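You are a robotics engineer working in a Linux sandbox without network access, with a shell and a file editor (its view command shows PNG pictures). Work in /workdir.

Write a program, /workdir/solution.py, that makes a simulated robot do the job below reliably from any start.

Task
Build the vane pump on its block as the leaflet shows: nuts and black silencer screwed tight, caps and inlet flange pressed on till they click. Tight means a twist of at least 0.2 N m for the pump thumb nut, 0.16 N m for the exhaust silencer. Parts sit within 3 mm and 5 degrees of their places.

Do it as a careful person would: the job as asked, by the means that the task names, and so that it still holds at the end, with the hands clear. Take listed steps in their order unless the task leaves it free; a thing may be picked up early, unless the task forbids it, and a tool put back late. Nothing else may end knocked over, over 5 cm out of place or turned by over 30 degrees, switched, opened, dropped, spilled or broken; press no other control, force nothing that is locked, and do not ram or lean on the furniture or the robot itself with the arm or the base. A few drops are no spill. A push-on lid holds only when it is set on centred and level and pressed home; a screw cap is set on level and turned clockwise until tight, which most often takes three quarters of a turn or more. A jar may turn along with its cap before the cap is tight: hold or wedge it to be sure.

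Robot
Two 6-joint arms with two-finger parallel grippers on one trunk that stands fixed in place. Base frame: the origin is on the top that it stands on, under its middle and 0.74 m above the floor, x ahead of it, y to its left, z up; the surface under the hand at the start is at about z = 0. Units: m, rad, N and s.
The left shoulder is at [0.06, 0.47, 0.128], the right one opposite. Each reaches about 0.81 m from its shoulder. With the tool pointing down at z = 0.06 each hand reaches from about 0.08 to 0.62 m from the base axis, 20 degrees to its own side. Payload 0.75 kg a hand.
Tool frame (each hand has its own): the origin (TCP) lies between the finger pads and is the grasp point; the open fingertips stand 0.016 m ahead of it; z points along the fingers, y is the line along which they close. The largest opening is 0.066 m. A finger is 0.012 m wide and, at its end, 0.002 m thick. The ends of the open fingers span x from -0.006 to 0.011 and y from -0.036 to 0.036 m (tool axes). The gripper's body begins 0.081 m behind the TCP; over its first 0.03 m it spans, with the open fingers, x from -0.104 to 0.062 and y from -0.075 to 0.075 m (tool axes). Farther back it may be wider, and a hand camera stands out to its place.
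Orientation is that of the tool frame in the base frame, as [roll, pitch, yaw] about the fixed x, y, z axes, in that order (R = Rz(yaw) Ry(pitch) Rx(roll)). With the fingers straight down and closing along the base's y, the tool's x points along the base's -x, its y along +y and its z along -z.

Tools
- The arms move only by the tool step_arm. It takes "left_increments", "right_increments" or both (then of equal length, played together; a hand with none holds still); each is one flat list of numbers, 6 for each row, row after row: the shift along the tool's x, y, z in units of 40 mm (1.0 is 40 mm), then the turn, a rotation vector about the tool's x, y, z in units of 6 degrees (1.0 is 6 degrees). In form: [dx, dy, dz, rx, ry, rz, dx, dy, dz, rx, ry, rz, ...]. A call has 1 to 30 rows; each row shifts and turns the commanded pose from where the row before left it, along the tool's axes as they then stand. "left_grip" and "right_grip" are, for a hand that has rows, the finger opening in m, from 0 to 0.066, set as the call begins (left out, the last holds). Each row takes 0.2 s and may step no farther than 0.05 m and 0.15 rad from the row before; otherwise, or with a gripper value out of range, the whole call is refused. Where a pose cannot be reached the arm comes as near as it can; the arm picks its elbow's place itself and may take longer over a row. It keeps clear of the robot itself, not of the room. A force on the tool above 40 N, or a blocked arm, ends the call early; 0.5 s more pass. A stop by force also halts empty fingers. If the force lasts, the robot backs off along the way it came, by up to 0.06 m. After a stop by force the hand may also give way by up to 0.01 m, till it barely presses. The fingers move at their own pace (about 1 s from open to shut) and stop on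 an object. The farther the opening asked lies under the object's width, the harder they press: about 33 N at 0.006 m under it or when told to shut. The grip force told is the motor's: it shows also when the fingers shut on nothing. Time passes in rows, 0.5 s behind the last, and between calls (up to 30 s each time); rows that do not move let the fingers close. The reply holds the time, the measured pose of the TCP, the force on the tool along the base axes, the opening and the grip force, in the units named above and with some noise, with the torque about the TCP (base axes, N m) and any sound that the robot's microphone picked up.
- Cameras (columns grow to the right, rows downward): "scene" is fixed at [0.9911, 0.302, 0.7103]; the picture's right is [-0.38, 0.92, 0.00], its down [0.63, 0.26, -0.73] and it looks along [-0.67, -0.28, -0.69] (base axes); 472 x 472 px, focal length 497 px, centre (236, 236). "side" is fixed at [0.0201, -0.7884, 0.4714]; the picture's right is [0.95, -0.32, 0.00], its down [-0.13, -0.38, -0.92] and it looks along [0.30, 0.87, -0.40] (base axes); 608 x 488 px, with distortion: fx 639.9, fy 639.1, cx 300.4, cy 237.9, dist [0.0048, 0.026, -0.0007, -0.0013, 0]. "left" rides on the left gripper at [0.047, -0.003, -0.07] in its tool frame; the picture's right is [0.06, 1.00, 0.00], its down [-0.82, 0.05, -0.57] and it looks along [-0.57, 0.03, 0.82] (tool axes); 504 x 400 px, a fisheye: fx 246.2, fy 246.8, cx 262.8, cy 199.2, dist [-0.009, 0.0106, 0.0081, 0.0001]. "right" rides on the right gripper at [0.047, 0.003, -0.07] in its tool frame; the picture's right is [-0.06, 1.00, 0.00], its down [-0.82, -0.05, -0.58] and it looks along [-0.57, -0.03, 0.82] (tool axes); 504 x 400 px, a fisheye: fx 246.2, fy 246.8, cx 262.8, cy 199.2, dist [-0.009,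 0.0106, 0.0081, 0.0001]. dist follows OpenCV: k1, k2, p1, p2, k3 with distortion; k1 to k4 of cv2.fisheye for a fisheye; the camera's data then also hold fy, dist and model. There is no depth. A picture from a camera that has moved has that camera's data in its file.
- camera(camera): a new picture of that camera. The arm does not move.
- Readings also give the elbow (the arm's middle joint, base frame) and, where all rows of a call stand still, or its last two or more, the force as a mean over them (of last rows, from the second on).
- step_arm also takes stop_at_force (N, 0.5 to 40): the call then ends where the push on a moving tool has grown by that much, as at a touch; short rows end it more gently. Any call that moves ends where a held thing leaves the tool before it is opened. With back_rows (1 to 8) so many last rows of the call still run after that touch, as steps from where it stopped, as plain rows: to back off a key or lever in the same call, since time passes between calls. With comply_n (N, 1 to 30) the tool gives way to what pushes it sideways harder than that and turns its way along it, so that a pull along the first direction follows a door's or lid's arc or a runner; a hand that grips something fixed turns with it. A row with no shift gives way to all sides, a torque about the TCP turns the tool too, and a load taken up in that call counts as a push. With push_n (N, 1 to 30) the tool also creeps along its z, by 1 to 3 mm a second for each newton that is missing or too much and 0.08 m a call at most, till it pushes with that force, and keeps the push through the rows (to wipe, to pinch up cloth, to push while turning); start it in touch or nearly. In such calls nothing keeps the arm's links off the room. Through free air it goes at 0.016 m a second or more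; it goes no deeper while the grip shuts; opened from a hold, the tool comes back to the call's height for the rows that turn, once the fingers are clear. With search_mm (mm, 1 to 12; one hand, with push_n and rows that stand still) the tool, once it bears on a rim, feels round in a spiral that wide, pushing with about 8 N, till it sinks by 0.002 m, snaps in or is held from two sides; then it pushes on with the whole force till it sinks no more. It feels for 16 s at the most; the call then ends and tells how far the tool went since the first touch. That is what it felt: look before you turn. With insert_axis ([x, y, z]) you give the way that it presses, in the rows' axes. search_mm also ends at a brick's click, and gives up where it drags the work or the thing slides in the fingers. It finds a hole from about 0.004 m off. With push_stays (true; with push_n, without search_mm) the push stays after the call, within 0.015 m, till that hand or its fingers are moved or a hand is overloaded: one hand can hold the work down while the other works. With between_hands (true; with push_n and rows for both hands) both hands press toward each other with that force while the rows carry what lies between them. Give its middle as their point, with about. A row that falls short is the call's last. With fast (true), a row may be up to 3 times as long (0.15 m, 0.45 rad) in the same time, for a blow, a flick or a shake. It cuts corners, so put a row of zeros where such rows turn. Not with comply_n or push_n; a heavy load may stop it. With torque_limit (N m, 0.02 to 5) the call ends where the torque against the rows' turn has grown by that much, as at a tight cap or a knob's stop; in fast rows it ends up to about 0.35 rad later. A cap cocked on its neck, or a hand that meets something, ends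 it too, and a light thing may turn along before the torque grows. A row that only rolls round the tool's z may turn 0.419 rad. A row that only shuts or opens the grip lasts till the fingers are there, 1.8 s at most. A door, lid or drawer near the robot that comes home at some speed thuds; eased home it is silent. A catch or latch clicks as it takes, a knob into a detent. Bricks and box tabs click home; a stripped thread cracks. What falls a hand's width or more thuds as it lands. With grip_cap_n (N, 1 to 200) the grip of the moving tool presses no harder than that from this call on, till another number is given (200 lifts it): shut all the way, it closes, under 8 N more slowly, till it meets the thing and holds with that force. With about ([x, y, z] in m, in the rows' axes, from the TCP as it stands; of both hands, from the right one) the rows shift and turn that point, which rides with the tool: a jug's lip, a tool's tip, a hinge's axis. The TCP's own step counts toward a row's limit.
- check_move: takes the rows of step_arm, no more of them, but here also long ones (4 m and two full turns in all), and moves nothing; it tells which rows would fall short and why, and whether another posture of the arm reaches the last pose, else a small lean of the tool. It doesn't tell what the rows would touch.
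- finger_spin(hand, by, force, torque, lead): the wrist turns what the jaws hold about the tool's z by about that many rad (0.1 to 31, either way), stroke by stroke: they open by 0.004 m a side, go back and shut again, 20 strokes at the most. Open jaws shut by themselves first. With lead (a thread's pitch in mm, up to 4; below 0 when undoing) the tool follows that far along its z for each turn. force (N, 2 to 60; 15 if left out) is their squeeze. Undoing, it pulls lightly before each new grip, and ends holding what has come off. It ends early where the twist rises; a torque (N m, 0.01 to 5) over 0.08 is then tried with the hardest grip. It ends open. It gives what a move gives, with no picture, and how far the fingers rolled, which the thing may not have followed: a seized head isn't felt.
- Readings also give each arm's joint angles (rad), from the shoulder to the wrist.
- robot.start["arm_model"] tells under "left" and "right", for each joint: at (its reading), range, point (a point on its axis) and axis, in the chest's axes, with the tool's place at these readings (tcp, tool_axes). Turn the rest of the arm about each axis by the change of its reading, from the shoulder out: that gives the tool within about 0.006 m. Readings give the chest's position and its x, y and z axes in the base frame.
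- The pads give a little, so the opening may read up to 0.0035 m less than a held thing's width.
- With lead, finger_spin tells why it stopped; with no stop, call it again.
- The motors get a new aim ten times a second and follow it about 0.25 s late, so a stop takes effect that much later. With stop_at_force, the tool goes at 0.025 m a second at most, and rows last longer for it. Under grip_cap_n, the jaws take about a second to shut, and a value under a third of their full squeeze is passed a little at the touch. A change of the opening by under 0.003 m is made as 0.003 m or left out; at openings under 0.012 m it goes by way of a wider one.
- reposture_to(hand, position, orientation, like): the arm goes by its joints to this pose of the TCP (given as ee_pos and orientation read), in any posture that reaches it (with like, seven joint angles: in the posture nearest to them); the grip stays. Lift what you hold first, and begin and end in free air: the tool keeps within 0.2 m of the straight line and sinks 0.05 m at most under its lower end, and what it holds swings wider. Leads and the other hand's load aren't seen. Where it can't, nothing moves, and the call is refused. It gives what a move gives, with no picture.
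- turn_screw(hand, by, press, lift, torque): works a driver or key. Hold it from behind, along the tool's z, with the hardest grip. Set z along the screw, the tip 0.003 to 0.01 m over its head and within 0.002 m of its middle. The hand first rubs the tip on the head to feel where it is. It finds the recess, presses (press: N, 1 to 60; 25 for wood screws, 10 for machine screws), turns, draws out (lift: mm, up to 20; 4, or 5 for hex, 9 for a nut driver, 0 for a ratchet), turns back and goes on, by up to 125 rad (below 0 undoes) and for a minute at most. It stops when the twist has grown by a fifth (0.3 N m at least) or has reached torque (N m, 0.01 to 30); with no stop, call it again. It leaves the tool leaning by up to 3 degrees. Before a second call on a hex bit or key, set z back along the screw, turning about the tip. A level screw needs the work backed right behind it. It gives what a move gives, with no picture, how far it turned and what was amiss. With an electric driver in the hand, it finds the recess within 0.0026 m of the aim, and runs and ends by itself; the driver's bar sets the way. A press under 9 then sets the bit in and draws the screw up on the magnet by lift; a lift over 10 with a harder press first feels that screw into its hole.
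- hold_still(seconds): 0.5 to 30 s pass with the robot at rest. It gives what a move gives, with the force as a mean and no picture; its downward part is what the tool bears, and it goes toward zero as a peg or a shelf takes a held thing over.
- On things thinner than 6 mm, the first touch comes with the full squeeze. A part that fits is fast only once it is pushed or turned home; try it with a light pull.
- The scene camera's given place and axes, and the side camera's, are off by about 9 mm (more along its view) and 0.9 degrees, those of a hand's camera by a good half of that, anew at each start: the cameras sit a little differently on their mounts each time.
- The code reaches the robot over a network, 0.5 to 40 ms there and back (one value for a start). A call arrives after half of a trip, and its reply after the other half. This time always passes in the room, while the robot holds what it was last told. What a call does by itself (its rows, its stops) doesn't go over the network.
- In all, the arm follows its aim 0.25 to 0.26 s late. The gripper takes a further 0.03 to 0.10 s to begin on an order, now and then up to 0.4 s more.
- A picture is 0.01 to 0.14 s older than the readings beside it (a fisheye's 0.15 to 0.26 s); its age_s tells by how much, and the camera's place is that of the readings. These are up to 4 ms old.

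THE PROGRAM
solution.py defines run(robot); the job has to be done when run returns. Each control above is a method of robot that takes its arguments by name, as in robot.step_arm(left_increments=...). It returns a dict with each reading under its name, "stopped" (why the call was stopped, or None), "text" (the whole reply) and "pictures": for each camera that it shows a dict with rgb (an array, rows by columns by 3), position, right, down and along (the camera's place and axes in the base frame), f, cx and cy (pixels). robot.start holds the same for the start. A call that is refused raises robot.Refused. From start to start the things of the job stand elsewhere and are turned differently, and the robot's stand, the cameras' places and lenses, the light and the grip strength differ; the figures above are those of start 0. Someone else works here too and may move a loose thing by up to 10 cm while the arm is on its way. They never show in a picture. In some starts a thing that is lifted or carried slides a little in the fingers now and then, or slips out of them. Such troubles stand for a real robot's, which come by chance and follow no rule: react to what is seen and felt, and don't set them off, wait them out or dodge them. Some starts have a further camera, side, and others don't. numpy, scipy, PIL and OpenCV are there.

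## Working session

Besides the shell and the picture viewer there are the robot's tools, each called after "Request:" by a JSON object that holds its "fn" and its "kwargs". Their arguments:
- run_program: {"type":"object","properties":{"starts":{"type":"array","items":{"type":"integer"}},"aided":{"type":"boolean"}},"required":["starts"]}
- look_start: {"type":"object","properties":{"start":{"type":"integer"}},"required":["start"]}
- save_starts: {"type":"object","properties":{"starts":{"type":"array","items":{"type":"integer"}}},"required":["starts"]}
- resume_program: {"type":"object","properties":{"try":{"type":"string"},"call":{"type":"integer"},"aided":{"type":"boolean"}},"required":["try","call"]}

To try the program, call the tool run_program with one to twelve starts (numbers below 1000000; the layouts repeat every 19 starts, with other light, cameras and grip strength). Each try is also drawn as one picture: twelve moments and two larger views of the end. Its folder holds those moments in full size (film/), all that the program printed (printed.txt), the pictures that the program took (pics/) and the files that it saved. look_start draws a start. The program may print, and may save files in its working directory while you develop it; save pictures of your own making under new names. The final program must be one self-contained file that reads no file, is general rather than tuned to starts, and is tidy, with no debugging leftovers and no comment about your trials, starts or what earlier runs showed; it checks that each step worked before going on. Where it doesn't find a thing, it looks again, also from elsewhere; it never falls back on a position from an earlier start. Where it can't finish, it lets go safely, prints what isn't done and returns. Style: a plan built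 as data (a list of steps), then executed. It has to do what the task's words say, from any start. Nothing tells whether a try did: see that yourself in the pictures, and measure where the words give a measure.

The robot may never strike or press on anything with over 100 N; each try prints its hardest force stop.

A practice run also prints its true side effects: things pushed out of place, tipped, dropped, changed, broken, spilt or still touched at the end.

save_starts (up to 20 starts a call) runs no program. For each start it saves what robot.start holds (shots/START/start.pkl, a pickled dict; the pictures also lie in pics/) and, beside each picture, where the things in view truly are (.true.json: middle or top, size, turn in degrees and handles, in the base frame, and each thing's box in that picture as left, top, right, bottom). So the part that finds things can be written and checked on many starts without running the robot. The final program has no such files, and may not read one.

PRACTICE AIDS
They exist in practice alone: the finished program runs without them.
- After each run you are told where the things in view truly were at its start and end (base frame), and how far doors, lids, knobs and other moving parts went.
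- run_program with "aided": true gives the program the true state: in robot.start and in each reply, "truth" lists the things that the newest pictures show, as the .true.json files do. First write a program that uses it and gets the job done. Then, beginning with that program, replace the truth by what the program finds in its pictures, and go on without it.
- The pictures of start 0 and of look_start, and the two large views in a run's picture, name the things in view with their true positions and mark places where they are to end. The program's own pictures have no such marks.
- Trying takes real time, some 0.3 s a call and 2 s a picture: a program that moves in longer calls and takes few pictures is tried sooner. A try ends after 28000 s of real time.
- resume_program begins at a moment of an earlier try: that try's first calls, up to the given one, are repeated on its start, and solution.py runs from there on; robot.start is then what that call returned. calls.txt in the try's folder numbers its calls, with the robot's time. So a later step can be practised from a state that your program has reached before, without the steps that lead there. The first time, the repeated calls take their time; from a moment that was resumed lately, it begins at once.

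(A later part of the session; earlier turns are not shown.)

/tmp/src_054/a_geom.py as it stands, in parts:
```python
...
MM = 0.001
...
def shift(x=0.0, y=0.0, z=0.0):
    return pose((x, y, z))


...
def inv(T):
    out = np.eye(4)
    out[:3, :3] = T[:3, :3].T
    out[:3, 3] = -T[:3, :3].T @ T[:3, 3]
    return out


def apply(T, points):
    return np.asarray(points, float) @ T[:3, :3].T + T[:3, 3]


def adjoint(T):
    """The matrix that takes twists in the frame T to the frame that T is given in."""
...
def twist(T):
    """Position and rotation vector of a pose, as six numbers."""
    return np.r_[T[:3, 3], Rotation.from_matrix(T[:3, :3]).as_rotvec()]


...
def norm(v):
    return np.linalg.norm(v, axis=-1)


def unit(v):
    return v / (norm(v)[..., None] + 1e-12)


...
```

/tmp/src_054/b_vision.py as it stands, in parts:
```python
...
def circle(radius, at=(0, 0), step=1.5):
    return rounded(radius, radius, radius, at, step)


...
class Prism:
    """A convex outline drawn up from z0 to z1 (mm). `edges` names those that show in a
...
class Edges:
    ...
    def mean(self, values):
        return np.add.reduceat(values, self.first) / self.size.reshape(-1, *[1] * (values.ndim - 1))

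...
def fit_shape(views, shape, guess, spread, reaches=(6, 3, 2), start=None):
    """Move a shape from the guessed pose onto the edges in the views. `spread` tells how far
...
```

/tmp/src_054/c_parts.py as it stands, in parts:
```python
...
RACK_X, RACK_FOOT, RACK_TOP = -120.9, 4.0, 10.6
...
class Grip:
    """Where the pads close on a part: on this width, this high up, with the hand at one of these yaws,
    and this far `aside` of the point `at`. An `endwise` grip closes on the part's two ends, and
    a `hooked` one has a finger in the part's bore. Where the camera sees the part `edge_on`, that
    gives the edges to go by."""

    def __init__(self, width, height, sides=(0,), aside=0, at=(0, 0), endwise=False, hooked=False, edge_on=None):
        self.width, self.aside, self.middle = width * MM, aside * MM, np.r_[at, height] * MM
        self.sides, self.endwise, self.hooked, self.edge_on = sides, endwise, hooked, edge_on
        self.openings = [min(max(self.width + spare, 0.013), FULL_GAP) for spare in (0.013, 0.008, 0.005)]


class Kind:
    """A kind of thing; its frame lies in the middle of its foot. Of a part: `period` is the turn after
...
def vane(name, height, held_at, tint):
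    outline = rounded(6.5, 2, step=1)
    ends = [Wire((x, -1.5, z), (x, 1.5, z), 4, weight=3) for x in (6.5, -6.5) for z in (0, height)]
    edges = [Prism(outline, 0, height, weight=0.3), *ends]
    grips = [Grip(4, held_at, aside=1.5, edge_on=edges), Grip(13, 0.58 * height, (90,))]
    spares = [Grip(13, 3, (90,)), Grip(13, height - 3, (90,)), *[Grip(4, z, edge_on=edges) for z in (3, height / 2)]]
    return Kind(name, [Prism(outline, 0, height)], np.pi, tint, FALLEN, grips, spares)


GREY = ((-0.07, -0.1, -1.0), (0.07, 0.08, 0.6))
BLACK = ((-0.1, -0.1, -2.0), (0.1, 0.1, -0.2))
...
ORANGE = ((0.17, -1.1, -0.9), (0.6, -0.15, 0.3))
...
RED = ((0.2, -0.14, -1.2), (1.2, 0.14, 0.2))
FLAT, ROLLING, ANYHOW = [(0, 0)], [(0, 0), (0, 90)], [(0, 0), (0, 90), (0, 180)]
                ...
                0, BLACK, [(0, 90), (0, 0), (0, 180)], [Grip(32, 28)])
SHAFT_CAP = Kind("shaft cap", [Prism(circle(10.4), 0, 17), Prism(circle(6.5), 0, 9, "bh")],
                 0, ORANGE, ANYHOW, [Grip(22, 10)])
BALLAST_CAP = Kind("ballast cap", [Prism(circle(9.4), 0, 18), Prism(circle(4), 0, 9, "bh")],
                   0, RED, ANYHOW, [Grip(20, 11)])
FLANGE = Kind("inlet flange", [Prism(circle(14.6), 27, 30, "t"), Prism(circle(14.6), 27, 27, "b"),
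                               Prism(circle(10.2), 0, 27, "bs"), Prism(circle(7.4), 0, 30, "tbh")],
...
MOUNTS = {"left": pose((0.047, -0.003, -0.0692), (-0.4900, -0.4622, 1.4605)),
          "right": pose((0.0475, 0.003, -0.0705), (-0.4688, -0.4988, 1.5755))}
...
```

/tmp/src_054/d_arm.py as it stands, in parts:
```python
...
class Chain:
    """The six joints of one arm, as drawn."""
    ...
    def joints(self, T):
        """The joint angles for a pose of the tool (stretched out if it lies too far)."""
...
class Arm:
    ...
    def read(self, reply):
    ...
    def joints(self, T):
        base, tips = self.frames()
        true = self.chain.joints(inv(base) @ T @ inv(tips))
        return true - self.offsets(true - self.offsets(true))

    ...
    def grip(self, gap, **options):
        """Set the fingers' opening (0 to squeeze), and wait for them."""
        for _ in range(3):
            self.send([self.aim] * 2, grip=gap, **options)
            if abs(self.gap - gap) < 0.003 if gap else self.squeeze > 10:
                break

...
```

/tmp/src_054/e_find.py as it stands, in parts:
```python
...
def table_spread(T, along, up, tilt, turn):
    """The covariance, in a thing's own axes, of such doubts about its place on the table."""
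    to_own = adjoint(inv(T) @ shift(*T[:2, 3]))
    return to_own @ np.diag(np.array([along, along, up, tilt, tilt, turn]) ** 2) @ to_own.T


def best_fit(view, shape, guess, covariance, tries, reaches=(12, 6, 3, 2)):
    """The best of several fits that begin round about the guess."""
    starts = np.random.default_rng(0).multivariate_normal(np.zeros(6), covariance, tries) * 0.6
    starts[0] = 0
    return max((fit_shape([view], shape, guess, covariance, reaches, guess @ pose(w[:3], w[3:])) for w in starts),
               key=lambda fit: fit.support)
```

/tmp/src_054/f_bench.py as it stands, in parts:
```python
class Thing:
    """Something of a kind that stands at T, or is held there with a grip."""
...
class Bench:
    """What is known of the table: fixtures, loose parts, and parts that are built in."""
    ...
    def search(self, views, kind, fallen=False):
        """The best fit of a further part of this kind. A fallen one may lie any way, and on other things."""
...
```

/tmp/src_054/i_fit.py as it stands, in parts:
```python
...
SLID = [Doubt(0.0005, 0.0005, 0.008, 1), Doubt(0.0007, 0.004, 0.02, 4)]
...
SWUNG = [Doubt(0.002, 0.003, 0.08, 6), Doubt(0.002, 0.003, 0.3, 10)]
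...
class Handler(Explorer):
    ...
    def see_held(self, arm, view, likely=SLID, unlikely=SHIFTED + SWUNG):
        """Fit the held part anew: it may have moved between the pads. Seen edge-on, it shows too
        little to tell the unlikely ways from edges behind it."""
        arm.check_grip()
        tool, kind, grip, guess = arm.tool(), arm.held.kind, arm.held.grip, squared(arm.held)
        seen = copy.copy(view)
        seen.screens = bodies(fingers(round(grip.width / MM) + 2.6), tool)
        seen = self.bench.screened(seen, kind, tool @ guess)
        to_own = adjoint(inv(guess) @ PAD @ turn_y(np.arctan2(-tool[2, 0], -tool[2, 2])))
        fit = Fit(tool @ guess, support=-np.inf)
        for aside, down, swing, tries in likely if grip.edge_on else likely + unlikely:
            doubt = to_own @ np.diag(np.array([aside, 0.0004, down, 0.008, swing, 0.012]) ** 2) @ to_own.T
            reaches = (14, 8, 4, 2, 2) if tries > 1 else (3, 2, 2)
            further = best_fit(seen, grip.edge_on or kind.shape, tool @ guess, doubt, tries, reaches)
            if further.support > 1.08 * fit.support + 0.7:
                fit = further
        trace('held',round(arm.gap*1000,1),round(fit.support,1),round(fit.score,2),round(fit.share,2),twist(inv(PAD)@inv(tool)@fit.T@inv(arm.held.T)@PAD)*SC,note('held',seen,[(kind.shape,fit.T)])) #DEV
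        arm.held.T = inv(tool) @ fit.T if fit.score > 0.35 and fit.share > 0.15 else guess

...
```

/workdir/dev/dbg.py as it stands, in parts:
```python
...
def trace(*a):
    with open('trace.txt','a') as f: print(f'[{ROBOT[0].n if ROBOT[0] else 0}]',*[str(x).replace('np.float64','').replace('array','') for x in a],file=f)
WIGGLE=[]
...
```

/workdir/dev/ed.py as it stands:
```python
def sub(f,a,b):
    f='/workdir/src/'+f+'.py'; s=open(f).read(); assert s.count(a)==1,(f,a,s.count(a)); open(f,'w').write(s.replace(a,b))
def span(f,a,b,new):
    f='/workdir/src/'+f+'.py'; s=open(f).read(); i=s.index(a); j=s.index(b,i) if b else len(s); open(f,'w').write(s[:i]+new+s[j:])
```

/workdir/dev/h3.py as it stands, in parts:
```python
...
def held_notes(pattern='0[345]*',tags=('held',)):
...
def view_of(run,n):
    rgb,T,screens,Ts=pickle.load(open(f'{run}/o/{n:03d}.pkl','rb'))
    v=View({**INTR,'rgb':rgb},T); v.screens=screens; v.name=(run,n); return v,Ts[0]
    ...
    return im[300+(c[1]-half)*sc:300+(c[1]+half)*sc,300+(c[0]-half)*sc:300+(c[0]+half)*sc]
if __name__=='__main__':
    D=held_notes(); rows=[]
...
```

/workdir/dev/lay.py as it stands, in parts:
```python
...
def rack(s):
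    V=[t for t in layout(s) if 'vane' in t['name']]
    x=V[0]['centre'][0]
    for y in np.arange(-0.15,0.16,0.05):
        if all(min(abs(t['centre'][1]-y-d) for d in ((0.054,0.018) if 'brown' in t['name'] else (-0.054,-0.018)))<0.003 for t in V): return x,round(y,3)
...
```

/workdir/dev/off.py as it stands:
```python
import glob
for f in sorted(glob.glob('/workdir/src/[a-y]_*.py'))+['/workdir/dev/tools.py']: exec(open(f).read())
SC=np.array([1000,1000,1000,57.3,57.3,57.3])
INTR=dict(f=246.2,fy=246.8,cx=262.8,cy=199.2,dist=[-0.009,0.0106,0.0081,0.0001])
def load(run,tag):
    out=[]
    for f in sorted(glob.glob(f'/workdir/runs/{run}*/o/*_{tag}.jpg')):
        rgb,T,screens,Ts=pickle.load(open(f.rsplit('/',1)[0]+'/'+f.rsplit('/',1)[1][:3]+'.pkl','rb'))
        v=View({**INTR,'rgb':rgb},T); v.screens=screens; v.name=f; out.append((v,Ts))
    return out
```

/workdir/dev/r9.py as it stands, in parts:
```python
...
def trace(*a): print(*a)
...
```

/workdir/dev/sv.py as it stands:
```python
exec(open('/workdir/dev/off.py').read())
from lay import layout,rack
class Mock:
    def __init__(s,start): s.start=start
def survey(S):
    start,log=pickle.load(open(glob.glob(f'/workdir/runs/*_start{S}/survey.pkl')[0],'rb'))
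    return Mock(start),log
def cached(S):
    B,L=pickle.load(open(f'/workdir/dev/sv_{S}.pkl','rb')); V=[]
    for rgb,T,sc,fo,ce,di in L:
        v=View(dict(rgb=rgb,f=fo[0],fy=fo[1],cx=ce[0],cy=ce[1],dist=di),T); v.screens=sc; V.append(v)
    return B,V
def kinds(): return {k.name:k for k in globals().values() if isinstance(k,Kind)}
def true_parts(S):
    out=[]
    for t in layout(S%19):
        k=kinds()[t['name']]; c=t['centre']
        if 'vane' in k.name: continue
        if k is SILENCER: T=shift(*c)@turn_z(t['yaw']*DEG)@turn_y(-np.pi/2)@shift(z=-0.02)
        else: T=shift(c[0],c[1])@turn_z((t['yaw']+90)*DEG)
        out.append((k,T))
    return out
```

View /workdir/v/a.png

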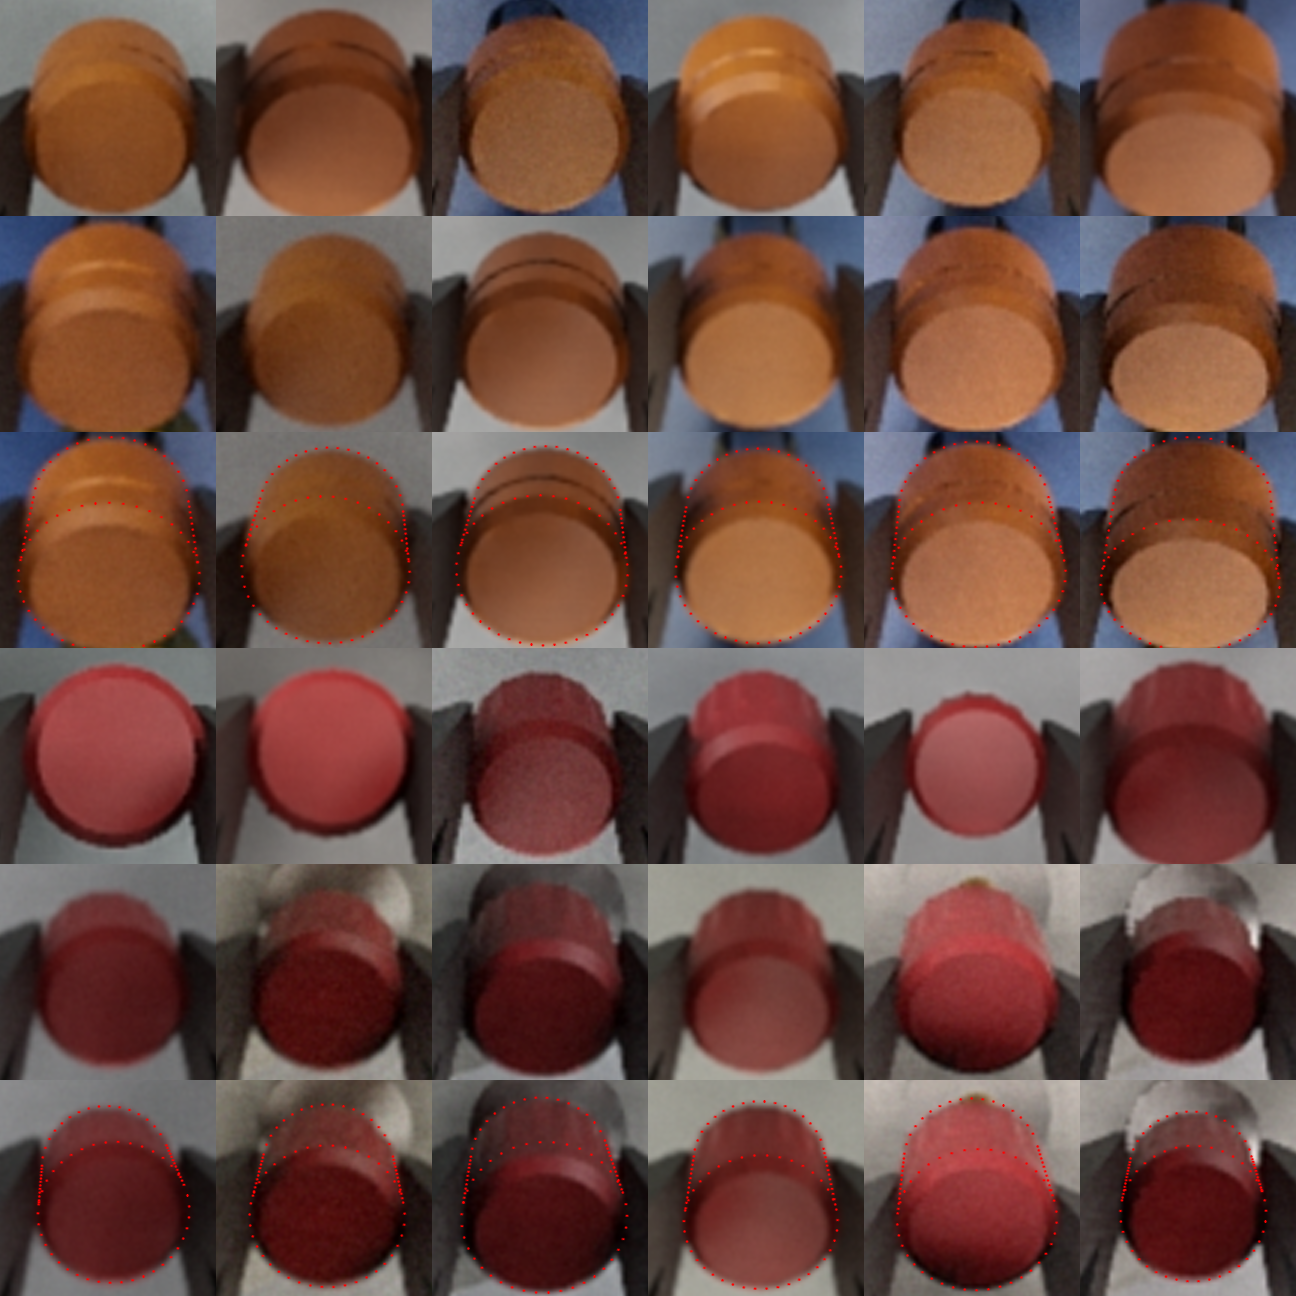

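```bash
cd /workdir; nproc; python3 - <<'E'
import json,glob
j=json.load(open(sorted(glob.glob('/workdir/shots/*/pics/*scene*.true.json'))[0]))
for t in (j if isinstance(j,list) else j.get('things',j)):
    if 'cap' in t['name'] or 'flange' in t['name']: print(t)
E
cat > dev/h4.py <<'E'
__name__='x'
exec(open('dev/h3.py').read())
from multiprocessing import Pool
from scipy.optimize import minimize
name=sys.argv[1]
kind={'s':SHAFT_CAP,'b':BALLAST_CAP}[name]
H=held_notes('0[45]*',('held',))[kind.name]; R=held_notes('0[45]*',('refit',))[kind.name]
VH=[view_of(*x) for x in H[::3]]; VR=[view_of(*x) for x in R]
VR=[(v,T) for v,T in VR if T[2,2]>0.99]
print(len(VH),len(VR))
def model(p):
    r,h,rt,ht=p[:4]
    return [Prism(circle(r),0,h),Prism(circle(rt),h,ht,'t')]
def one(a):
    p,i=a; shape=model(p) if p is not None else kind.shape
    if i<len(VH):
        v,T=VH[i]; f=best_fit(v,shape,T,np.diag(np.array([.0012,.0012,.0012,.05,.05,.001])**2),3,(4,2,2))
    else:
        v,T=VR[i-len(VH)]; f=fit_shape([v],shape,T,table_spread(T,0.002,0.0005,0.004,0.001),(4,2,2))
    return f.score,f.support
def ev(p,pool):
    a=np.array(pool.map(one,[(p,i) for i in range(len(VH)+len(VR))]))
    return a[:len(VH)].mean(0),a[len(VH):].mean(0)
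with Pool(4) as pool:
    print('old',ev(None,pool))
    p=np.array({'s':[10.4,15,8.6,17],'b':[9.4,16,8,18]}[name],float)
    best=sum(x[0] for x in ev(p,pool)); print(p,ev(p,pool))
    for step in (0.5,0.25,0.12):
        for _ in range(3):
            changed=False
            for d in list(np.eye(4))+[np.array([0,1,0,1.]),np.array([1,0,1,0.])]:
                for s in (1,-1):
                    q=p+s*step*d; e=sum(x[0] for x in ev(q,pool))
                    if e>best: best,p,changed=e,q,True; break
            if not changed: break
        print(step,p,ev(p,pool),flush=True)
E
OMP_NUM_THREADS=1 timeout 280 python3 dev/h4.py s; OMP_NUM_THREADS=1 timeout 280 python3 dev/h4.py b
```

```text
2
{'name': 'shaft cap', 'centre': [0.41, -0.283, 0.009], 'size': [0.022, 0.022, 0.017], 'yaw': -96.0, 'tilt': 0, 'foot_top_z': [0.0, 0.017], 'box': [75, 223, 87, 235]}
{'name': 'inlet flange', 'centre': [0.264, 0.212, 0.015], 'size': [0.03, 0.03, 0.03], 'yaw': 2.0, 'tilt': 0, 'foot_top_z': [0.0, 0.03], 'box': [327, 237, 343, 257]}
{'name': 'ballast cap', 'centre': [0.643, 0.255, 0.009], 'size': [0.02, 0.02, 0.018], 'yaw': 42.0, 'tilt': 0, 'foot_top_z': [0.0, 0.018], 'box': [289, 420, 304, 438]}
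40 68
37 57Traceback (most recent call last):
  File "/workdir/dev/h4.py", line 25, in <module>
    print('old',ev(None,pool))
                ~~^^^^^^^^^^^
  File "/workdir/dev/h4.py", line 22, in ev
    a=np.array(pool.map(one,[(p,i) for i in range(len(VH)+len(VR))]))
               ~~~~~~~~^^^^^^^^^^^^^^^^^^^^^^^^^^^^^^^^^^^^^^^^^^^^^
    return self._map_async(func, iterable, mapstar, chunksize).get()
           ~~~~~~~~~~~~~~~~~~~~~~~~~~~~~~~~~~~~~~~~~~~~~~~~~~~~~~~^^
    raise self._value
    put(task)
    ~~~^^^^^^
    self._send_bytes(_ForkingPickler.dumps(obj))
                     ~~~~~~~~~~~~~~~~~~~~~^^^^^
    cls(buf, protocol).dump(obj)
    ~~~~~~~~~~~~~~~~~~~~~~~^^^^^
_pickle.PicklingError: Can't pickle <function one at 0x7f5fe7ee11c0>: import of module 'x' failed
Traceback (most recent call last):
  File "/workdir/dev/h4.py", line 25, in <module>
    print('old',ev(None,pool))
                ~~^^^^^^^^^^^
  File "/workdir/dev/h4.py", line 22, in ev
    a=np.array(pool.map(one,[(p,i) for i in range(len(VH)+len(VR))]))
               ~~~~~~~~^^^^^^^^^^^^^^^^^^^^^^^^^^^^^^^^^^^^^^^^^^^^^
_pickle.PicklingError: Can't pickle <function one at 0x7f3ab9f34900>: import of module 'x' failed
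```

```bash
cd /workdir; sed -i "s/^if __name__=='__main__':/if sys.argv[0].endswith('h3.py'):/" dev/h3.py; sed -i "1d" dev/h4.py; sed -i "s/Pool(4)/Pool(2)/" dev/h4.py; OMP_NUM_THREADS=1 timeout 280 python3 dev/h4.py s; OMP_NUM_THREADS=1 timeout 280 python3 dev/h4.py b
```

```text
40 68
old (array([ 0.727, 14.213]), array([ 0.766, 14.595]))
[10.4 15.   8.6 17. ] (array([ 0.617, 17.584]), array([ 0.509, 14.196]))
0.5 [10.9 15.   9.6 17.5] (array([ 0.702, 18.961]), array([ 0.655, 18.683]))
0.25 [10.65 15.75  9.1  17.75] (array([ 0.753, 21.982]), array([ 0.705, 20.415]))
0.12 [10.65 15.75  9.22 17.75] (array([ 0.753, 21.775]), array([ 0.71 , 20.564]))
37 57
old (array([ 0.772, 14.583]), array([ 0.802, 13.445]))
[ 9.4 16.   8.  18. ] (array([ 0.746, 19.315]), array([ 0.631, 15.323]))
0.5 [ 9.4 17.5  8.  20. ] (array([ 0.755, 19.073]), array([ 0.704, 17.267]))
0.25 [ 9.4 17.5  8.  20. ] (array([ 0.755, 19.073]), array([ 0.704, 17.267]))
0.12 [ 9.52 16.9   8.12 19.4 ] (array([ 0.752, 19.712]), array([ 0.738, 18.852]))
```

```bash
cd /workdir; cat > dev/h5.py <<'E'
exec(open('dev/h3.py').read())
from multiprocessing import Pool
import json
def mk(r,h,rt,ht,w=1): return [Prism(circle(r),0,h),Prism(circle(rt),h,ht,'t',w)]
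MOD={'shaft cap':[SHAFT_CAP.shape,mk(10.6,15.4,9.1,17.4),mk(10.6,15.,9.1,17.)],'ballast cap':[BALLAST_CAP.shape,mk(9.5,16,8.1,18.4),mk(9.5,15.7,8.1,18)]}
ALL=held_notes('0[345]*',('held',))
def one(a):
    name,m,x=a; v,T=view_of(*x); shape=MOD[name][m]
    side=v.T[:3,0]; mid=apply(T,(0,0,0.01))
    F=np.eye(4); y=unit(side); z=T[:3,2]-y*(y@T[:3,2]); z=unit(z); F[:3,:3]=np.c_[np.cross(y,z),y,z]; F[:3,3]=mid
    to_own=adjoint(inv(T)@F); out=[]
    for aside,down,swing,tries in SLID[:1]+SWUNG[1:]:
        doubt=to_own@np.diag(np.array([aside,0.0004,down,0.008,swing,0.012])**2)@to_own.T
        f=best_fit(v,shape,T,doubt,tries,(14,8,4,2,2) if tries>1 else (3,2,2))
        out+=[f.support,*(twist(inv(F)@f.T@inv(T)@F)*SC)[[0,2,4]]]
    return out
with Pool(2) as pool:
    for name in MOD:
        for m in range(3):
            a=np.array(pool.map(one,[(name,m,x) for x in ALL[name]]))
            print(name,m,len(a),'tight',a[:,:4].mean(0).round(2),'free',a[:,4:].mean(0).round(2),'sd',a[:,5:].std(0).round(2),'>5deg',(abs(a[:,7])>5).sum(),'ratio>1.1',(a[:,4]>1.08*a[:,0]+0.7).sum(),flush=True)
E
OMP_NUM_THREADS=1 timeout 570 python3 dev/h5.py
```

```text
shaft cap 0 194 tight [12.99 -0.01  0.04 -0.09] free [13.15 -0.17  0.36 -0.93] sd [0.97 1.23 5.79] >5deg 79 ratio>1.1 8
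shaft cap 1 194 tight [18.57  0.42  0.6   0.21] free [20.92  0.05  1.19  1.12] sd [0.5  0.95 2.37] >5deg 8 ratio>1.1 100
shaft cap 2 194 tight [17.08  0.53  0.78  0.2 ] free [20.79 -0.12  1.75  1.6 ] sd [0.5  0.95 2.2 ] >5deg 7 ratio>1.1 174
ballast cap 0 176 tight [12.55 -0.01  0.   -0.07] free [13.05 -0.05  0.14  0.88] sd [0.66 0.93 5.23] >5deg 29 ratio>1.1 17
ballast cap 1 176 tight [16.08  0.48  0.57  0.13] free [18.75  0.11  1.46  1.36] sd [0.29 0.52 2.67] >5deg 5 ratio>1.1 117
ballast cap 2 176 tight [15.26  0.55  0.66  0.15] free [18.88  0.03  1.89  1.7 ] sd [0.28 0.55 2.61] >5deg 5 ratio>1.1 157
```

```bash
cd /workdir; cat > dev/h6.py <<'E'
exec(open('dev/h3.py').read())
from multiprocessing import Pool
name=sys.argv[1]
kind={'s':SHAFT_CAP,'b':BALLAST_CAP}[name]
H=held_notes('0[45]*',('held',))[kind.name]; R=held_notes('0[45]*',('refit',))[kind.name]
VH=[view_of(*x) for x in H[::2]]; VR=[view_of(*x) for x in R]
VR=[(v,T) for v,T in VR if T[2,2]>0.99]
def model(p):
    r,h,rt,ht=p[:4]
    return [Prism(circle(r),0,h),Prism(circle(rt),h,ht,'t')]
def one(a):
    p,i=a; shape=model(p) if p is not None else kind.shape
    if i<len(VH):
        v,T=VH[i]; f=fit_shape([v],shape,T,np.array([.0003,.0003,.0003,.015,.015,.001]),(3,2,2))
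    else:
        v,T=VR[i-len(VH)]; f=fit_shape([v],shape,T,table_spread(T,0.002,0.0003,0.004,0.001),(4,2,2))
    d=f.T[:3,3]-T[:3,3]; e=unit((v.T[:3,3]-T[:3,3])*[1,1,0])
    return f.score,f.support,d@e*1000,d[2]*1000
def ev(p,pool):
    a=np.array(pool.map(one,[(p,i) for i in range(len(VH)+len(VR))]))
    return a[:len(VH)].mean(0),a[len(VH):].mean(0)
with Pool(2) as pool:
    print('old',ev(None,pool))
    p=np.array({'s':[10.65,15.75,9.2,17.75],'b':[9.5,16.9,8.1,19.]}[name],float)
    best=sum(x[0] for x in ev(p,pool)); print(p,ev(p,pool))
    for step in (0.3,0.15):
        for _ in range(3):
            changed=False
            for d in list(np.eye(4))+[np.array([0,1,0,1.]),np.array([1,0,1,0.])]:
                for s in (1,-1):
                    q=p+s*step*d; e=sum(x[0] for x in ev(q,pool))
                    if e>best: best,p,changed=e,q,True; break
            if not changed: break
        print(step,p,ev(p,pool),flush=True)
E
OMP_NUM_THREADS=1 timeout 280 python3 dev/h6.py s; OMP_NUM_THREADS=1 timeout 280 python3 dev/h6.py b; sed -n 30,70p src/e_find.py; ls -la dev/sv_100.pkl; tail -25 dev/sv13.py
```

```text
old (array([ 0.695, 13.616, -0.027,  0.028]), array([ 0.766, 14.599,  0.001,  0.013]))
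[10.65 15.75  9.2  17.75] (array([ 0.723, 20.97 , -0.326,  0.225]), array([ 0.708, 20.504, -0.603,  0.015]))
0.3 [10.65 15.75  9.2  17.75] (array([ 0.723, 20.97 , -0.326,  0.225]), array([ 0.708, 20.504, -0.603,  0.015]))
0.15 [10.65 15.75  9.2  17.75] (array([ 0.723, 20.97 , -0.326,  0.225]), array([ 0.708, 20.504, -0.603,  0.015]))
old (array([ 0.735, 14.12 , -0.035,  0.012]), array([ 0.8  , 13.413, -0.002,  0.013]))
[ 9.5 16.9  8.1 19. ] (array([ 0.74 , 19.005, -0.25 ,  0.167]), array([ 0.727, 17.84 , -0.329,  0.042]))
0.3 [ 9.5 16.9  8.1 19.3] (array([ 0.742, 19.046, -0.241,  0.153]), array([ 0.733, 17.989, -0.324,  0.045]))
0.15 [ 9.5  17.05  8.1  19.45] (array([ 0.743, 19.068, -0.221,  0.121]), array([ 0.734, 18.008, -0.295,  0.038]))

    def matches(self, shape, rest, period, keep):
        """The best poses of a shape that rests like this and may be turned any way."""
        points, tangents, _, _, seen = visible_edges(shape, apply(inv(rest), (0, 0, 5.0)))
        points, tangents = apply(rest, points[seen]), tangents[seen] @ rest[:3, :3].T
        places, ways = points[:, 0] + 1j * points[:, 1], -(tangents[:, 0] + 1j * tangents[:, 1]) ** 2
        levels = np.round(points[:, 2] / self.LEVEL).astype(int)
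        main = [level for level in set(levels) if np.abs(ways[levels == level]).sum() > 0.08 * np.abs(ways).sum()]
        turns = int(period * np.abs(places).max() / (2.2 * self.cell)) + 1
        yaws, scores = np.arange(turns) * period / turns, []
        for yaw in yaws:
            total = 0
            for level in main:
                at = places[levels == level] * np.exp(1j * yaw) / self.cell
                stencil = np.zeros((self.count, self.count), np.complex64)
                np.add.at(stencil, (np.round(at.real).astype(int), np.round(at.imag).astype(int)),
                          ways[levels == level] * np.exp(2j * yaw))
                total = total + self.spectrum(level) * fft.fft2(stencil).conj()
            scores.append(fft.ifft2(total).real / np.abs(ways).sum())
        best, turn = np.max(scores, 0), np.argmax(scores, 0)
        peaks = np.argwhere((best == maximum_filter(best, 9)) & (best > 0.15))
        peaks = sorted(map(tuple, peaks), key=lambda at: -best[at])[:keep]
        return [(best[at], shift(*self.grid[at]) @ turn_z(yaws[turn[at]]) @ rest) for at in peaks]


def table_spread(T, along, up, tilt, turn):
    """The covariance, in a thing's own axes, of such doubts about its place on the table."""
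    to_own = adjoint(inv(T) @ shift(*T[:2, 3]))
    return to_own @ np.diag(np.array([along, along, up, tilt, tilt, turn]) ** 2) @ to_own.T


def best_fit(view, shape, guess, covariance, tries, reaches=(12, 6, 3, 2)):
    """The best of several fits that begin round about the guess."""
    starts = np.random.default_rng(0).multivariate_normal(np.zeros(6), covariance, tries) * 0.6
    starts[0] = 0
    return max((fit_shape([view], shape, guess, covariance, reaches, guess @ pose(w[:3], w[3:])) for w in starts),
               key=lambda fit: fit.support)
-rw-r--r-- 1 agent agent 10938540 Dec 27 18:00 dev/sv_100.pkl
exec(open('/workdir/dev/sv.py').read())
exec(open('/workdir/dev/dbg.py').read().split('def note')[0])
S=105
B,V=cached(S); rx,ry=rack(S%19); W=B@inv(shift(rx-RACK_X*MM,ry)); b=Bench(B); K=kinds()
L=[Thing(K[n],T) for n,T in pickle.load(open(f'/workdir/dev/bench_{S}.pkl','rb'))]; b.fixtures=L[:5]; b.loose=L[5:15]
T0=[W@T for k,T in true_parts(S) if k is SILENCER][0]; T1=L[15].T; ims=[]
for v in b.showing(V,SILENCER,T0)[:5]:
    im=overlay(v,[(SILENCER.shape,T0),(SILENCER.shape,T1)],5); c=(v.project(apply(T0,(0,0,0.02)))*5).astype(int); im=cv2.copyMakeBorder(im,200,200,200,200,0); ims.append(im[c[1]+20:c[1]+380,c[0]+20:c[0]+380])
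cv2.imwrite('v/a.png',np.hstack(ims))
```

```bash
cd /workdir; cat > dev/h7.py <<'E'
exec(open('/workdir/dev/sv.py').read())
from multiprocessing import Pool
def mk(k,r,h,rt,ht): return Kind(k.name,[Prism(circle(r),0,h),Prism(circle(rt),h,ht,'t'),k.shape[1]],0,k.tint,ANYHOW,k.grips)
NEW={SHAFT_CAP:mk(SHAFT_CAP,10.65,15.7,9.2,17.7),BALLAST_CAP:mk(BALLAST_CAP,9.5,16.9,8.1,19.1)}
def one(S):
    B,V=cached(S); rx,ry=rack(S%19); W=B@inv(shift(rx-RACK_X*MM,ry)); K=kinds(); out=[]
    L=[Thing(K[n],T) for n,T in pickle.load(open(f'/workdir/dev/bench_{S}.pkl','rb')) if n in K]
    for k0 in NEW:
        T0=[W@T for k,T in true_parts(S) if k is k0][0]
        for k in (k0,NEW[k0]):
            b=Bench(B); b.loose=[t for t in L[5:] if t.kind not in NEW]
            f=b.search(V,k); out+=[round(f.score,2),round(norm((f.T-T0)[:2,3])*1000,1) if f.score else -1]
    return S,out
with Pool(2) as p:
    for S,o in p.imap(one,range(100,119)): print(S,*o,flush=True)
E
OMP_NUM_THREADS=1 timeout 570 python3 dev/h7.py
```

```text
100 0.82 0.3 0.72 0.2 0.85 0.0 0.72 0.2
101 0.83 0.9 0.73 0.8 0.72 0.5 0.68 0.6
102 0.8 0.9 0.7 0.9 0.81 0.5 0.73 0.6
103 0.84 0.7 0.73 0.7 0.82 0.4 0.73 0.3
104 0.84 0.6 0.73 0.8 0.81 0.6 0.73 0.7
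105 0.84 0.9 0.75 0.9 0.84 0.4 0.77 0.5
106 0.8 1.3 0.7 1.4 0.85 0.5 0.74 0.4
107 0.83 0.1 0.71 0.1 0.74 0.8 0.68 1.0
108 0.75 0.4 0.68 0.3 0.81 0.5 0.74 0.4
109 0.83 0.8 0.72 0.8 0.79 0.7 0.74 0.8
110 0.86 1.0 0.76 0.9 0.82 0.6 0.75 0.6
111 0.85 0.4 0.73 0.6 0.85 0.8 0.75 0.8
112 0.8 0.3 0.72 0.4 0.76 0.9 0.65 0.9
113 0.78 0.3 0.69 0.3 0.84 0.5 0.77 0.5
114 0.85 0.9 0.74 0.9 0.83 1.1 0.76 1.1
115 0.81 0.5 0.7 0.6 0.82 1.6 0.73 1.6
116 0.86 0.3 0.72 0.3 0.81 1.1 0.75 1.1
117 0.82 0.5 0.68 0.4 0.78 1.4 0.72 1.4
118 0.84 0.9 0.71 0.9 0.76 0.9 0.69 1.2
```

```bash
cd /workdir; grep -l "out of reach" runs/*/printed.txt runs/*/trace.txt | tr '\n' ' '; for f in $(grep -l "out of reach" runs/0[345]*/trace.txt | tail -3); do echo $f; grep -B6 -A3 "STOP out of" $f | cut -c1-220 | head -24; done; cat runs/061_start335/printed.txt
```

```text
runs/021_start11/printed.txt runs/040_start240/printed.txt runs/040_start241/printed.txt runs/047_start259/printed.txt runs/055_start316/printed.txt runs/061_start335/printed.txt runs/025_start11/trace.txt runs/036_start239/trace.txt runs/040_start240/trace.txt runs/040_start241/trace.txt runs/047_start258/trace.txt runs/047_start259/trace.txt runs/047_start260/trace.txt runs/047_start258/trace.txt
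[339] route short stator ['right 0/0 (0.1,0.2) [ 0.4  -0.05]']
[340] REPLY check_move None {'right hand would fall short': "row 18 (row 18: the arm would meet the robot's body; short by 0.006 m and 0.0 rad; another posture of the arm reaches the last pose)"}
[341] route short stator ['right 15/15 (0.2,0.4) [ 0.4  -0.05]']
[346] refit short stator 0.76 0.75 [-0.99 -1.61  2.26  0.17 -0.04 -0.49] 83
[348] refit short stator 0.71 0.93 [ 0.24  1.35 -0.52  0.2   0.05 -0.08] 84
[350] REPLY step_arm None {'right hand out of reach, approached as far as the arm can': "row 2 (row 2: the arm would meet the robot's body; short by 0.007 m and 0.0 rad)"}
[350] STOP out of reach [1.1 0.5 7. ] [ 0.73 -0.22  2.57 -0.27  0.99  2.38]
[354] settle 3 [1.78 0.63 1.11]
[357] held 55.4 69.1 0.77 0.95 [ 0.53  1.88  0.19 -0.23  0.07 -0.09] 85
[361] held 55.4 68.8 0.76 0.95 [ 0.14  0.02  0.19 -0.04 -0.08  0.14] 86
runs/047_start259/trace.txt
[106] CHECKPOINT
[106] ===== 1 stack the tall stator 266.2
[106] route tall stator ['left 8/8 (0.1,0.2) [0.29 0.1 ]']
[112] refit tall stator 0.75 1.0 [-1.35  0.3   1.02  0.64  0.   -0.37] 12
[114] refit tall stator 0.77 1.0 [-0.09  0.25 -0.55  0.61  0.02  0.15] 13
[115] REPLY step_arm None {'left hand out of reach, approached as far as the arm can': "row 4 (row 4: the arm would meet the robot's body; short by 0.003 m and 0.0 rad)"}
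[115] STOP out of reach [-0.6 -1.6  7.6] [ 1.16 -0.34  2.62 -0.15  0.93 -1.14]
[117] REPLY step_arm None {'left hand out of reach, approached as far as the arm can': "row 1 (row 1: the arm would meet the robot's body; short by 0.004 m and 0.017 rad)"}
[117] STOP out of reach [  4.3 -11.   -1.8] [ 1.16 -0.34  2.62 -0.15  0.92 -1.15]
[118] TROUBLE the left arm was stopped: out of reach
[119] route tall stator ['left 1/0 (0.2,0.3) [0.29 0.1 ]']
[120] REPLY check_move None {'left hand would fall short': "row 19, 20, 21, 22, 23 (row 19: the arm would meet the robot's body; short by 0.027 m and 0.0 rad; no clear posture reaches the last pose from here; it does wit
runs/047_start260/trace.txt
[695] block 0.67 104 [ 0.44 -0.38 -0.02  0.15  0.07  0.02] 168
[695] INSERTED [ 0.29 -0.72  0.05 -0.61  0.05 -0.05]
[698] held 25.0 16.9 0.7 0.99 [-0.16  0.02  0.05  0.05  0.03  0.01] 169
[698] block 0.61 129 [ 0.87 -0.08  0.54  0.07  0.08  0.23] 170
[698] pulled -0.4 [-14.8 -31.1 -13. ]
[702] REPLY step_arm None {'right hand out of reach, approached as far as the arm can': 'row 1 (row 1: the arm is stretched; short by 0.009 m and 0.017 rad)'}
[702] STOP out of reach [-2.1 -4.3  0. ] [ 1.1   0.95  0.22 -0.09  1.83 -2.42]
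[705] block 0.76 137 [0.27 0.19 1.22 0.03 0.   0.08] 171
[705] inspect pump thumb nut 0.7 0.99 15 [-0.57 -0.1   3.18  0.01  0.08 -0.  ] [10.6 12.8 11.1] False 172
[708] block 0.72 105 [-0.22 -0.01  0.06  0.05  0.11  0.01] 173
stack the tall stator: the left arm was stopped: out of reach
The pump is built.
```

```bash
cd /workdir; ls -d runs/05[0-4]* runs/04[89]* runs/05[7-9]* runs/060* | tr '\n' ' '; cat > dev/h8.py <<'E'
exec(open('dev/h3.py').read())
ims=[]
for f in sorted(glob.glob('runs/047*/trace.txt'))[:6]:
    L=open(f).read().split('\n'); step=None
    for i,l in enumerate(L):
        if '=====' in l: step=int(l.split('=====')[1].split()[0])
        if step in (3,8) and '] aside' in l:
            n=int([x for x in L[:i] if '] block' in x][-1].split()[-1])
            v,T=view_of(f.rsplit('/',1)[0],n)
            im=cv2.resize(v.rgb[60:260,160:360,::-1],None,fx=1.6,fy=1.6,interpolation=cv2.INTER_CUBIC); ims.append(im)
ims=ims[:12]
cv2.imwrite('v/a.png',np.vstack([np.hstack(ims[i:i+4]) for i in range(0,12,4)]))
E
python3 dev/h8.py
```

```text
runs/048_start256 runs/049_start256 runs/050_start256 runs/051_start256 runs/052_start257 runs/053_start257 runs/054_start256 runs/057_start256 runs/058_start256 runs/059_start256 runs/060_start256 
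```

View /workdir/v/a.png

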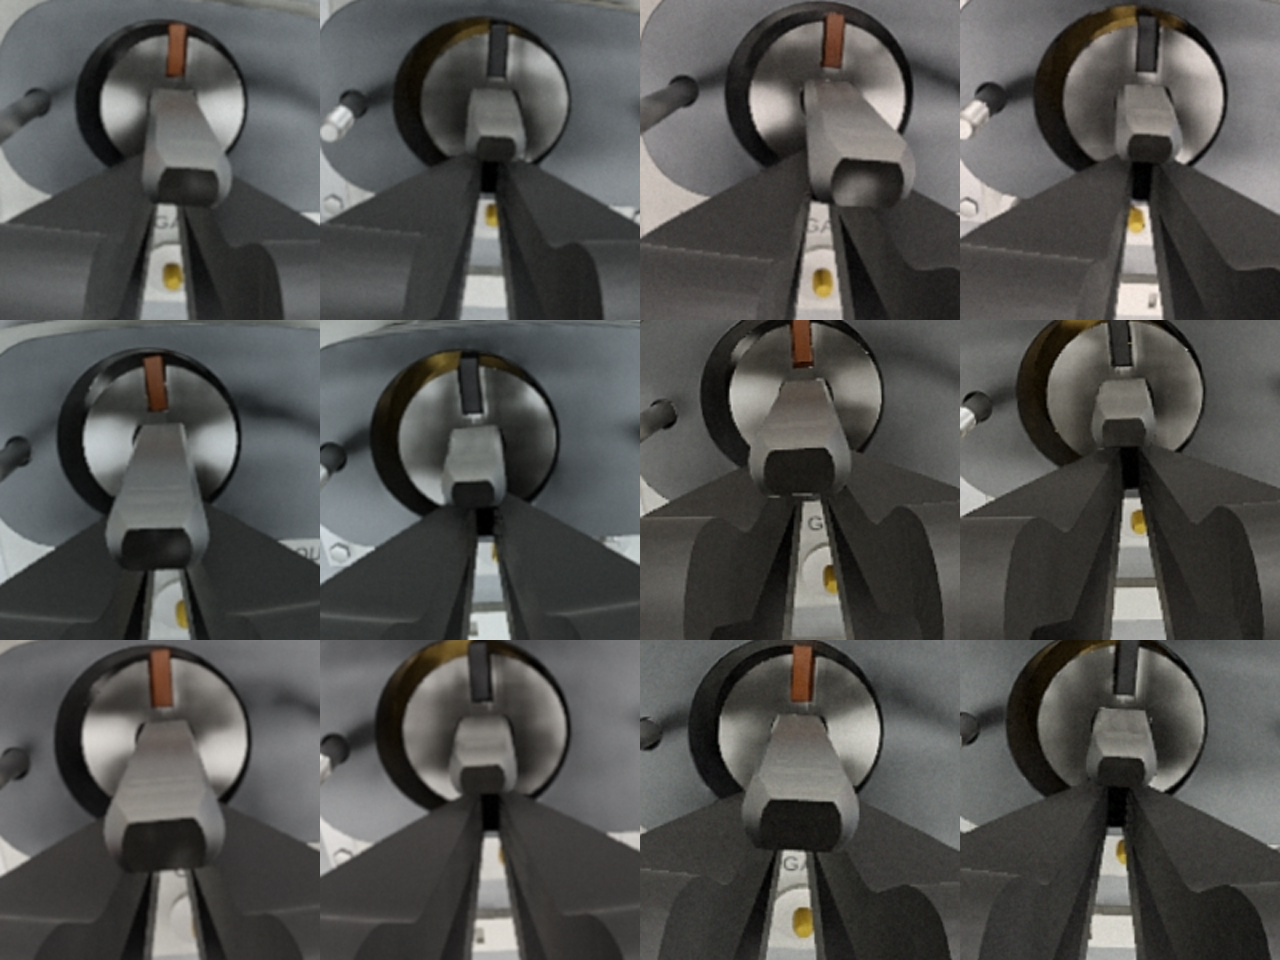

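```bash
cd /workdir; cp -r src /tmp/src_061; cat dev/ed.py; cat > /tmp/e1.py <<'E'
exec(open('dev/ed.py').read())
# cap edges
sub('c_parts','''    a `hooked` one has a finger in the part's bore. Where the camera sees the part `edge_on`, that
    gives the edges to go by."""

    def __init__(self, width, height, sides=(0,), aside=0, at=(0, 0), endwise=False, hooked=False, edge_on=None):
        self.width, self.aside, self.middle = width * MM, aside * MM, np.r_[at, height] * MM
        self.sides, self.endwise, self.hooked, self.edge_on = sides, endwise, hooked, edge_on
''','''    a `hooked` one has a finger in the part's bore. The hand's camera goes by these `edges` of the
    held part, or else by those of its shape."""

    def __init__(self, width, height, sides=(0,), aside=0, at=(0, 0), endwise=False, hooked=False, edges=None):
        self.width, self.aside, self.middle = width * MM, aside * MM, np.r_[at, height] * MM
        self.sides, self.endwise, self.hooked, self.edges = sides, endwise, hooked, edges
''')
sub('c_parts','aside=1.5, edge_on=edges)','aside=1.5, edges=edges)')
sub('c_parts','Grip(4, z, edge_on=edges)','Grip(4, z, edges=edges)')
sub('c_parts','''GREY = ((''','''def cap(name, radius, height, bore, tint):
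    hole = Prism(circle(bore), 0, 9, "bh")
    chamfered = [Prism(circle(radius + 0.2), 0, height - 1.2), hole,
                 Prism(circle(radius - 1.25), height - 1.2, height + 0.9, "t")]
    grips = [Grip(2 * radius + 1.2, height - 7, edges=chamfered)]
    return Kind(name, [Prism(circle(radius), 0, height), hole], 0, tint, ANYHOW, grips)


GREY = ((''')
span('c_parts','SHAFT_CAP = Kind(','FLANGE = Kind(','''SHAFT_CAP, BALLAST_CAP = cap("shaft cap", 10.4, 17, 6.5, ORANGE), cap("ballast cap", 9.4, 18, 4, RED)
''')
sub('i_fit','in likely if grip.edge_on else likely + unlikely:','in likely + unlikely if grip.width > 0.005 else likely:')
sub('i_fit','grip.edge_on or kind.shape','grip.edges or kind.shape')
sub('i_fit',"""Seen edge-on, it shows too
        little to tell""","""A vane seen edge-on shows
        too little to tell""")
E
python3 /tmp/e1.py; sed -n '/^def cap/,/^GREY/p' src/c_parts.py; grep -n -B1 -A2 "SHAFT_CAP, BALLAST_CAP = " src/c_parts.py; grep -n -A3 "def see_held" src/i_fit.py
cat > dev/h9.py <<'E'
exec(open('dev/h3.py').read())
lat=collections.defaultdict(list); elb=collections.defaultdict(list)
for f in sorted(glob.glob('runs/04*/trace.txt')):
    side=None
    for l in open(f):
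        if '=====' in l: step=int(l.split('=====')[1].split()[0])
        m=re.search(r"route .*'(left|right) [^']*'\]",l)
        if m: side=m.group(1)
        m=re.search(r'INSERTED \[(.*)\]',l)
        if m:
            v=[float(x) for x in m.group(1).split()]
            if v[2]<3: lat[step].append((round(np.hypot(*v[:2]),1),f[5:17]))
            for n in blocks[-2:-1]:
                try: vw,T=view_of(f.rsplit('/',1)[0],n)
                except Exception: continue
                elb[step].append(round(Chain(side).joints(vw.T@inv(MOUNTS[side]))[2],2))
        if '=====' in l: blocks=[]
        if '] block ' in l: blocks.append(int(l.split()[-1]))
for s in lat: print(s,len(lat[s]),sorted(lat[s])[-3:],sorted(map(float,elb[s]))[:4])
E
python3 dev/h9.py | sed 's/np.float64//g'
```

```text
def sub(f,a,b):
    f='/workdir/src/'+f+'.py'; s=open(f).read(); assert s.count(a)==1,(f,a,s.count(a)); open(f,'w').write(s.replace(a,b))
def span(f,a,b,new):
    f='/workdir/src/'+f+'.py'; s=open(f).read(); i=s.index(a); j=s.index(b,i) if b else len(s); open(f,'w').write(s[:i]+new+s[j:])
def cap(name, radius, height, bore, tint):
    hole = Prism(circle(bore), 0, 9, "bh")
    chamfered = [Prism(circle(radius + 0.2), 0, height - 1.2), hole,
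                 Prism(circle(radius - 1.25), height - 1.2, height + 0.9, "t")]
    grips = [Grip(2 * radius + 1.2, height - 7, edges=chamfered)]
    return Kind(name, [Prism(circle(radius), 0, height), hole], 0, tint, ANYHOW, grips)


GREY = ((-0.07, -0.1, -1.0), (0.07, 0.08, 0.6))
120-                0, BLACK, [(0, 90), (0, 0), (0, 180)], [Grip(32, 28)])
121:SHAFT_CAP, BALLAST_CAP = cap("shaft cap", 10.4, 17, 6.5, ORANGE), cap("ballast cap", 9.4, 18, 4, RED)
122-FLANGE = Kind("inlet flange", [Prism(circle(14.6), 27, 30, "t"), Prism(circle(14.6), 27, 27, "b"),
123-                               Prism(circle(10.2), 0, 27, "bs"), Prism(circle(7.4), 0, 30, "tbh")],
67:    def see_held(self, arm, view, likely=SLID, unlikely=SHIFTED + SWUNG):
68-        """Fit the held part anew: it may have moved between the pads. A vane seen edge-on shows
69-        too little to tell the unlikely ways from edges behind it."""
70-        arm.check_grip()Traceback (most recent call last):
  File "/workdir/dev/h9.py", line 6, in <module>
    if '=====' in l: step=int(l.split('=====')[1].split()[0])
                          ~~~^^^^^^^^^^^^^^^^^^^^^^^^^^^^^^^^
ValueError: invalid literal for int() with base 10: 'stack'
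```

```bash
cd /workdir; sed -i "s#runs/04\*/trace.txt#runs/04[0257]*/trace.txt#" dev/h9.py; python3 dev/h9.py | sed 's/np.float64//g'
```

```text
0 27 [((1.3), '047_start263'), ((1.4), '047_start256'), ((1.6), '047_start254')] [0.5, 0.51, 0.56, 0.64]
1 27 [((0.8), '047_start262'), ((0.9), '040_start243'), ((1.2), '040_start240')] [0.73, 0.77, 0.83, 0.86]
2 27 [((1.6), '047_start260'), ((2.5), '040_start244'), ((4.0), '040_start242')] [0.53, 0.53, 0.55, 0.55]
3 27 [((1.1), '047_start255'), ((1.2), '040_start242'), ((1.4), '042_start248')] [1.06, 1.07, 1.08, 1.1]
4 27 [((0.8), '045_start312'), ((0.9), '045_start310'), ((0.9), '047_start255')] [0.2, 0.2, 0.2, 0.29]
5 27 [((0.8), '047_start258'), ((0.8), '047_start260'), ((0.8), '047_start263')] [0.68, 0.68, 0.69, 0.69]
6 26 [((0.7), '047_start262'), ((0.8), '047_start259'), ((1.1), '047_start255')] [0.41, 0.5, 0.5, 0.57]
7 26 [((1.6), '040_start239'), ((2.0), '045_start312'), ((2.2), '042_start248')] [0.65, 0.66, 0.67, 0.68]
8 26 [((1.3), '047_start255'), ((1.5), '040_start242'), ((3.3), '045_start312')] [0.87, 0.9, 0.9, 0.9]
9 26 [((0.7), '047_start260'), ((0.8), '047_start262'), ((1.1), '042_start251')] [0.49, 0.57, 0.58, 0.61]
10 26 [((0.8), '047_start262'), ((0.9), '040_start241'), ((0.9), '047_start261')] [0.42, 0.62, 0.63, 0.64]
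11 27 [((1.2), '042_start250'), ((2.1), '045_start312'), ((3.4), '047_start256')] [0.58, 0.61, 0.64, 0.69]
12 28 [((0.6), '040_start243'), ((2.8), '042_start250'), ((2.8), '047_start258')] [0.89, 0.89, 0.9, 0.95]
13 27 [((0.7), '047_start255'), ((0.7), '047_start257'), ((1.1), '042_start252')] [0.64, 0.65, 0.68, 0.75]
14 26 [((1.3), '047_start262'), ((2.5), '042_start253'), ((3.2), '040_start246')] [0.82, 0.84, 0.87, 0.91]
15 26 [((1.1), '047_start260'), ((1.6), '047_start261'), ((2.5), '042_start253')] [0.8, 0.94, 0.95, 0.96]
```

```bash
cd /workdir; cat > dev/h10.py <<'E'
import glob,re,numpy as np
out=[]
for f in sorted(glob.glob('runs/04[0257]*/trace.txt')):
    L=open(f).read().split('\n')
    for i,l in enumerate(L):
        if '=====' in l: step=int(l.split('=====')[1].split()[0])
        if '] settle' in l and '] lower' in L[i+1]:
            v=[float(x) for x in re.search(r'settle \d \[(.*)\]',l).group(1).split()]
            out.append((round(float(np.hypot(*v[:2])),1),v[2],step,f[5:17]))
print(len(out),sorted(out)[-12:])
E
python3 dev/h10.py
```

```text
480 [(2.6, -1.31, 13, '047_start260'), (2.6, 2.03, 12, '045_start308'), (2.7, -3.45, 11, '040_start239'), (2.7, 1.96, 11, '047_start256'), (2.8, -15.94, 4, '040_start243'), (2.8, 1.36, 11, '045_start312'), (2.9, -3.06, 0, '042_start253'), (3.2, -1.54, 1, '040_start240'), (3.4, 0.88, 12, '040_start243'), (3.5, -3.7, 11, '042_start252'), (13.8, 0.91, 9, '042_start250'), (51.0, -10.64, 9, '042_start250')]
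```

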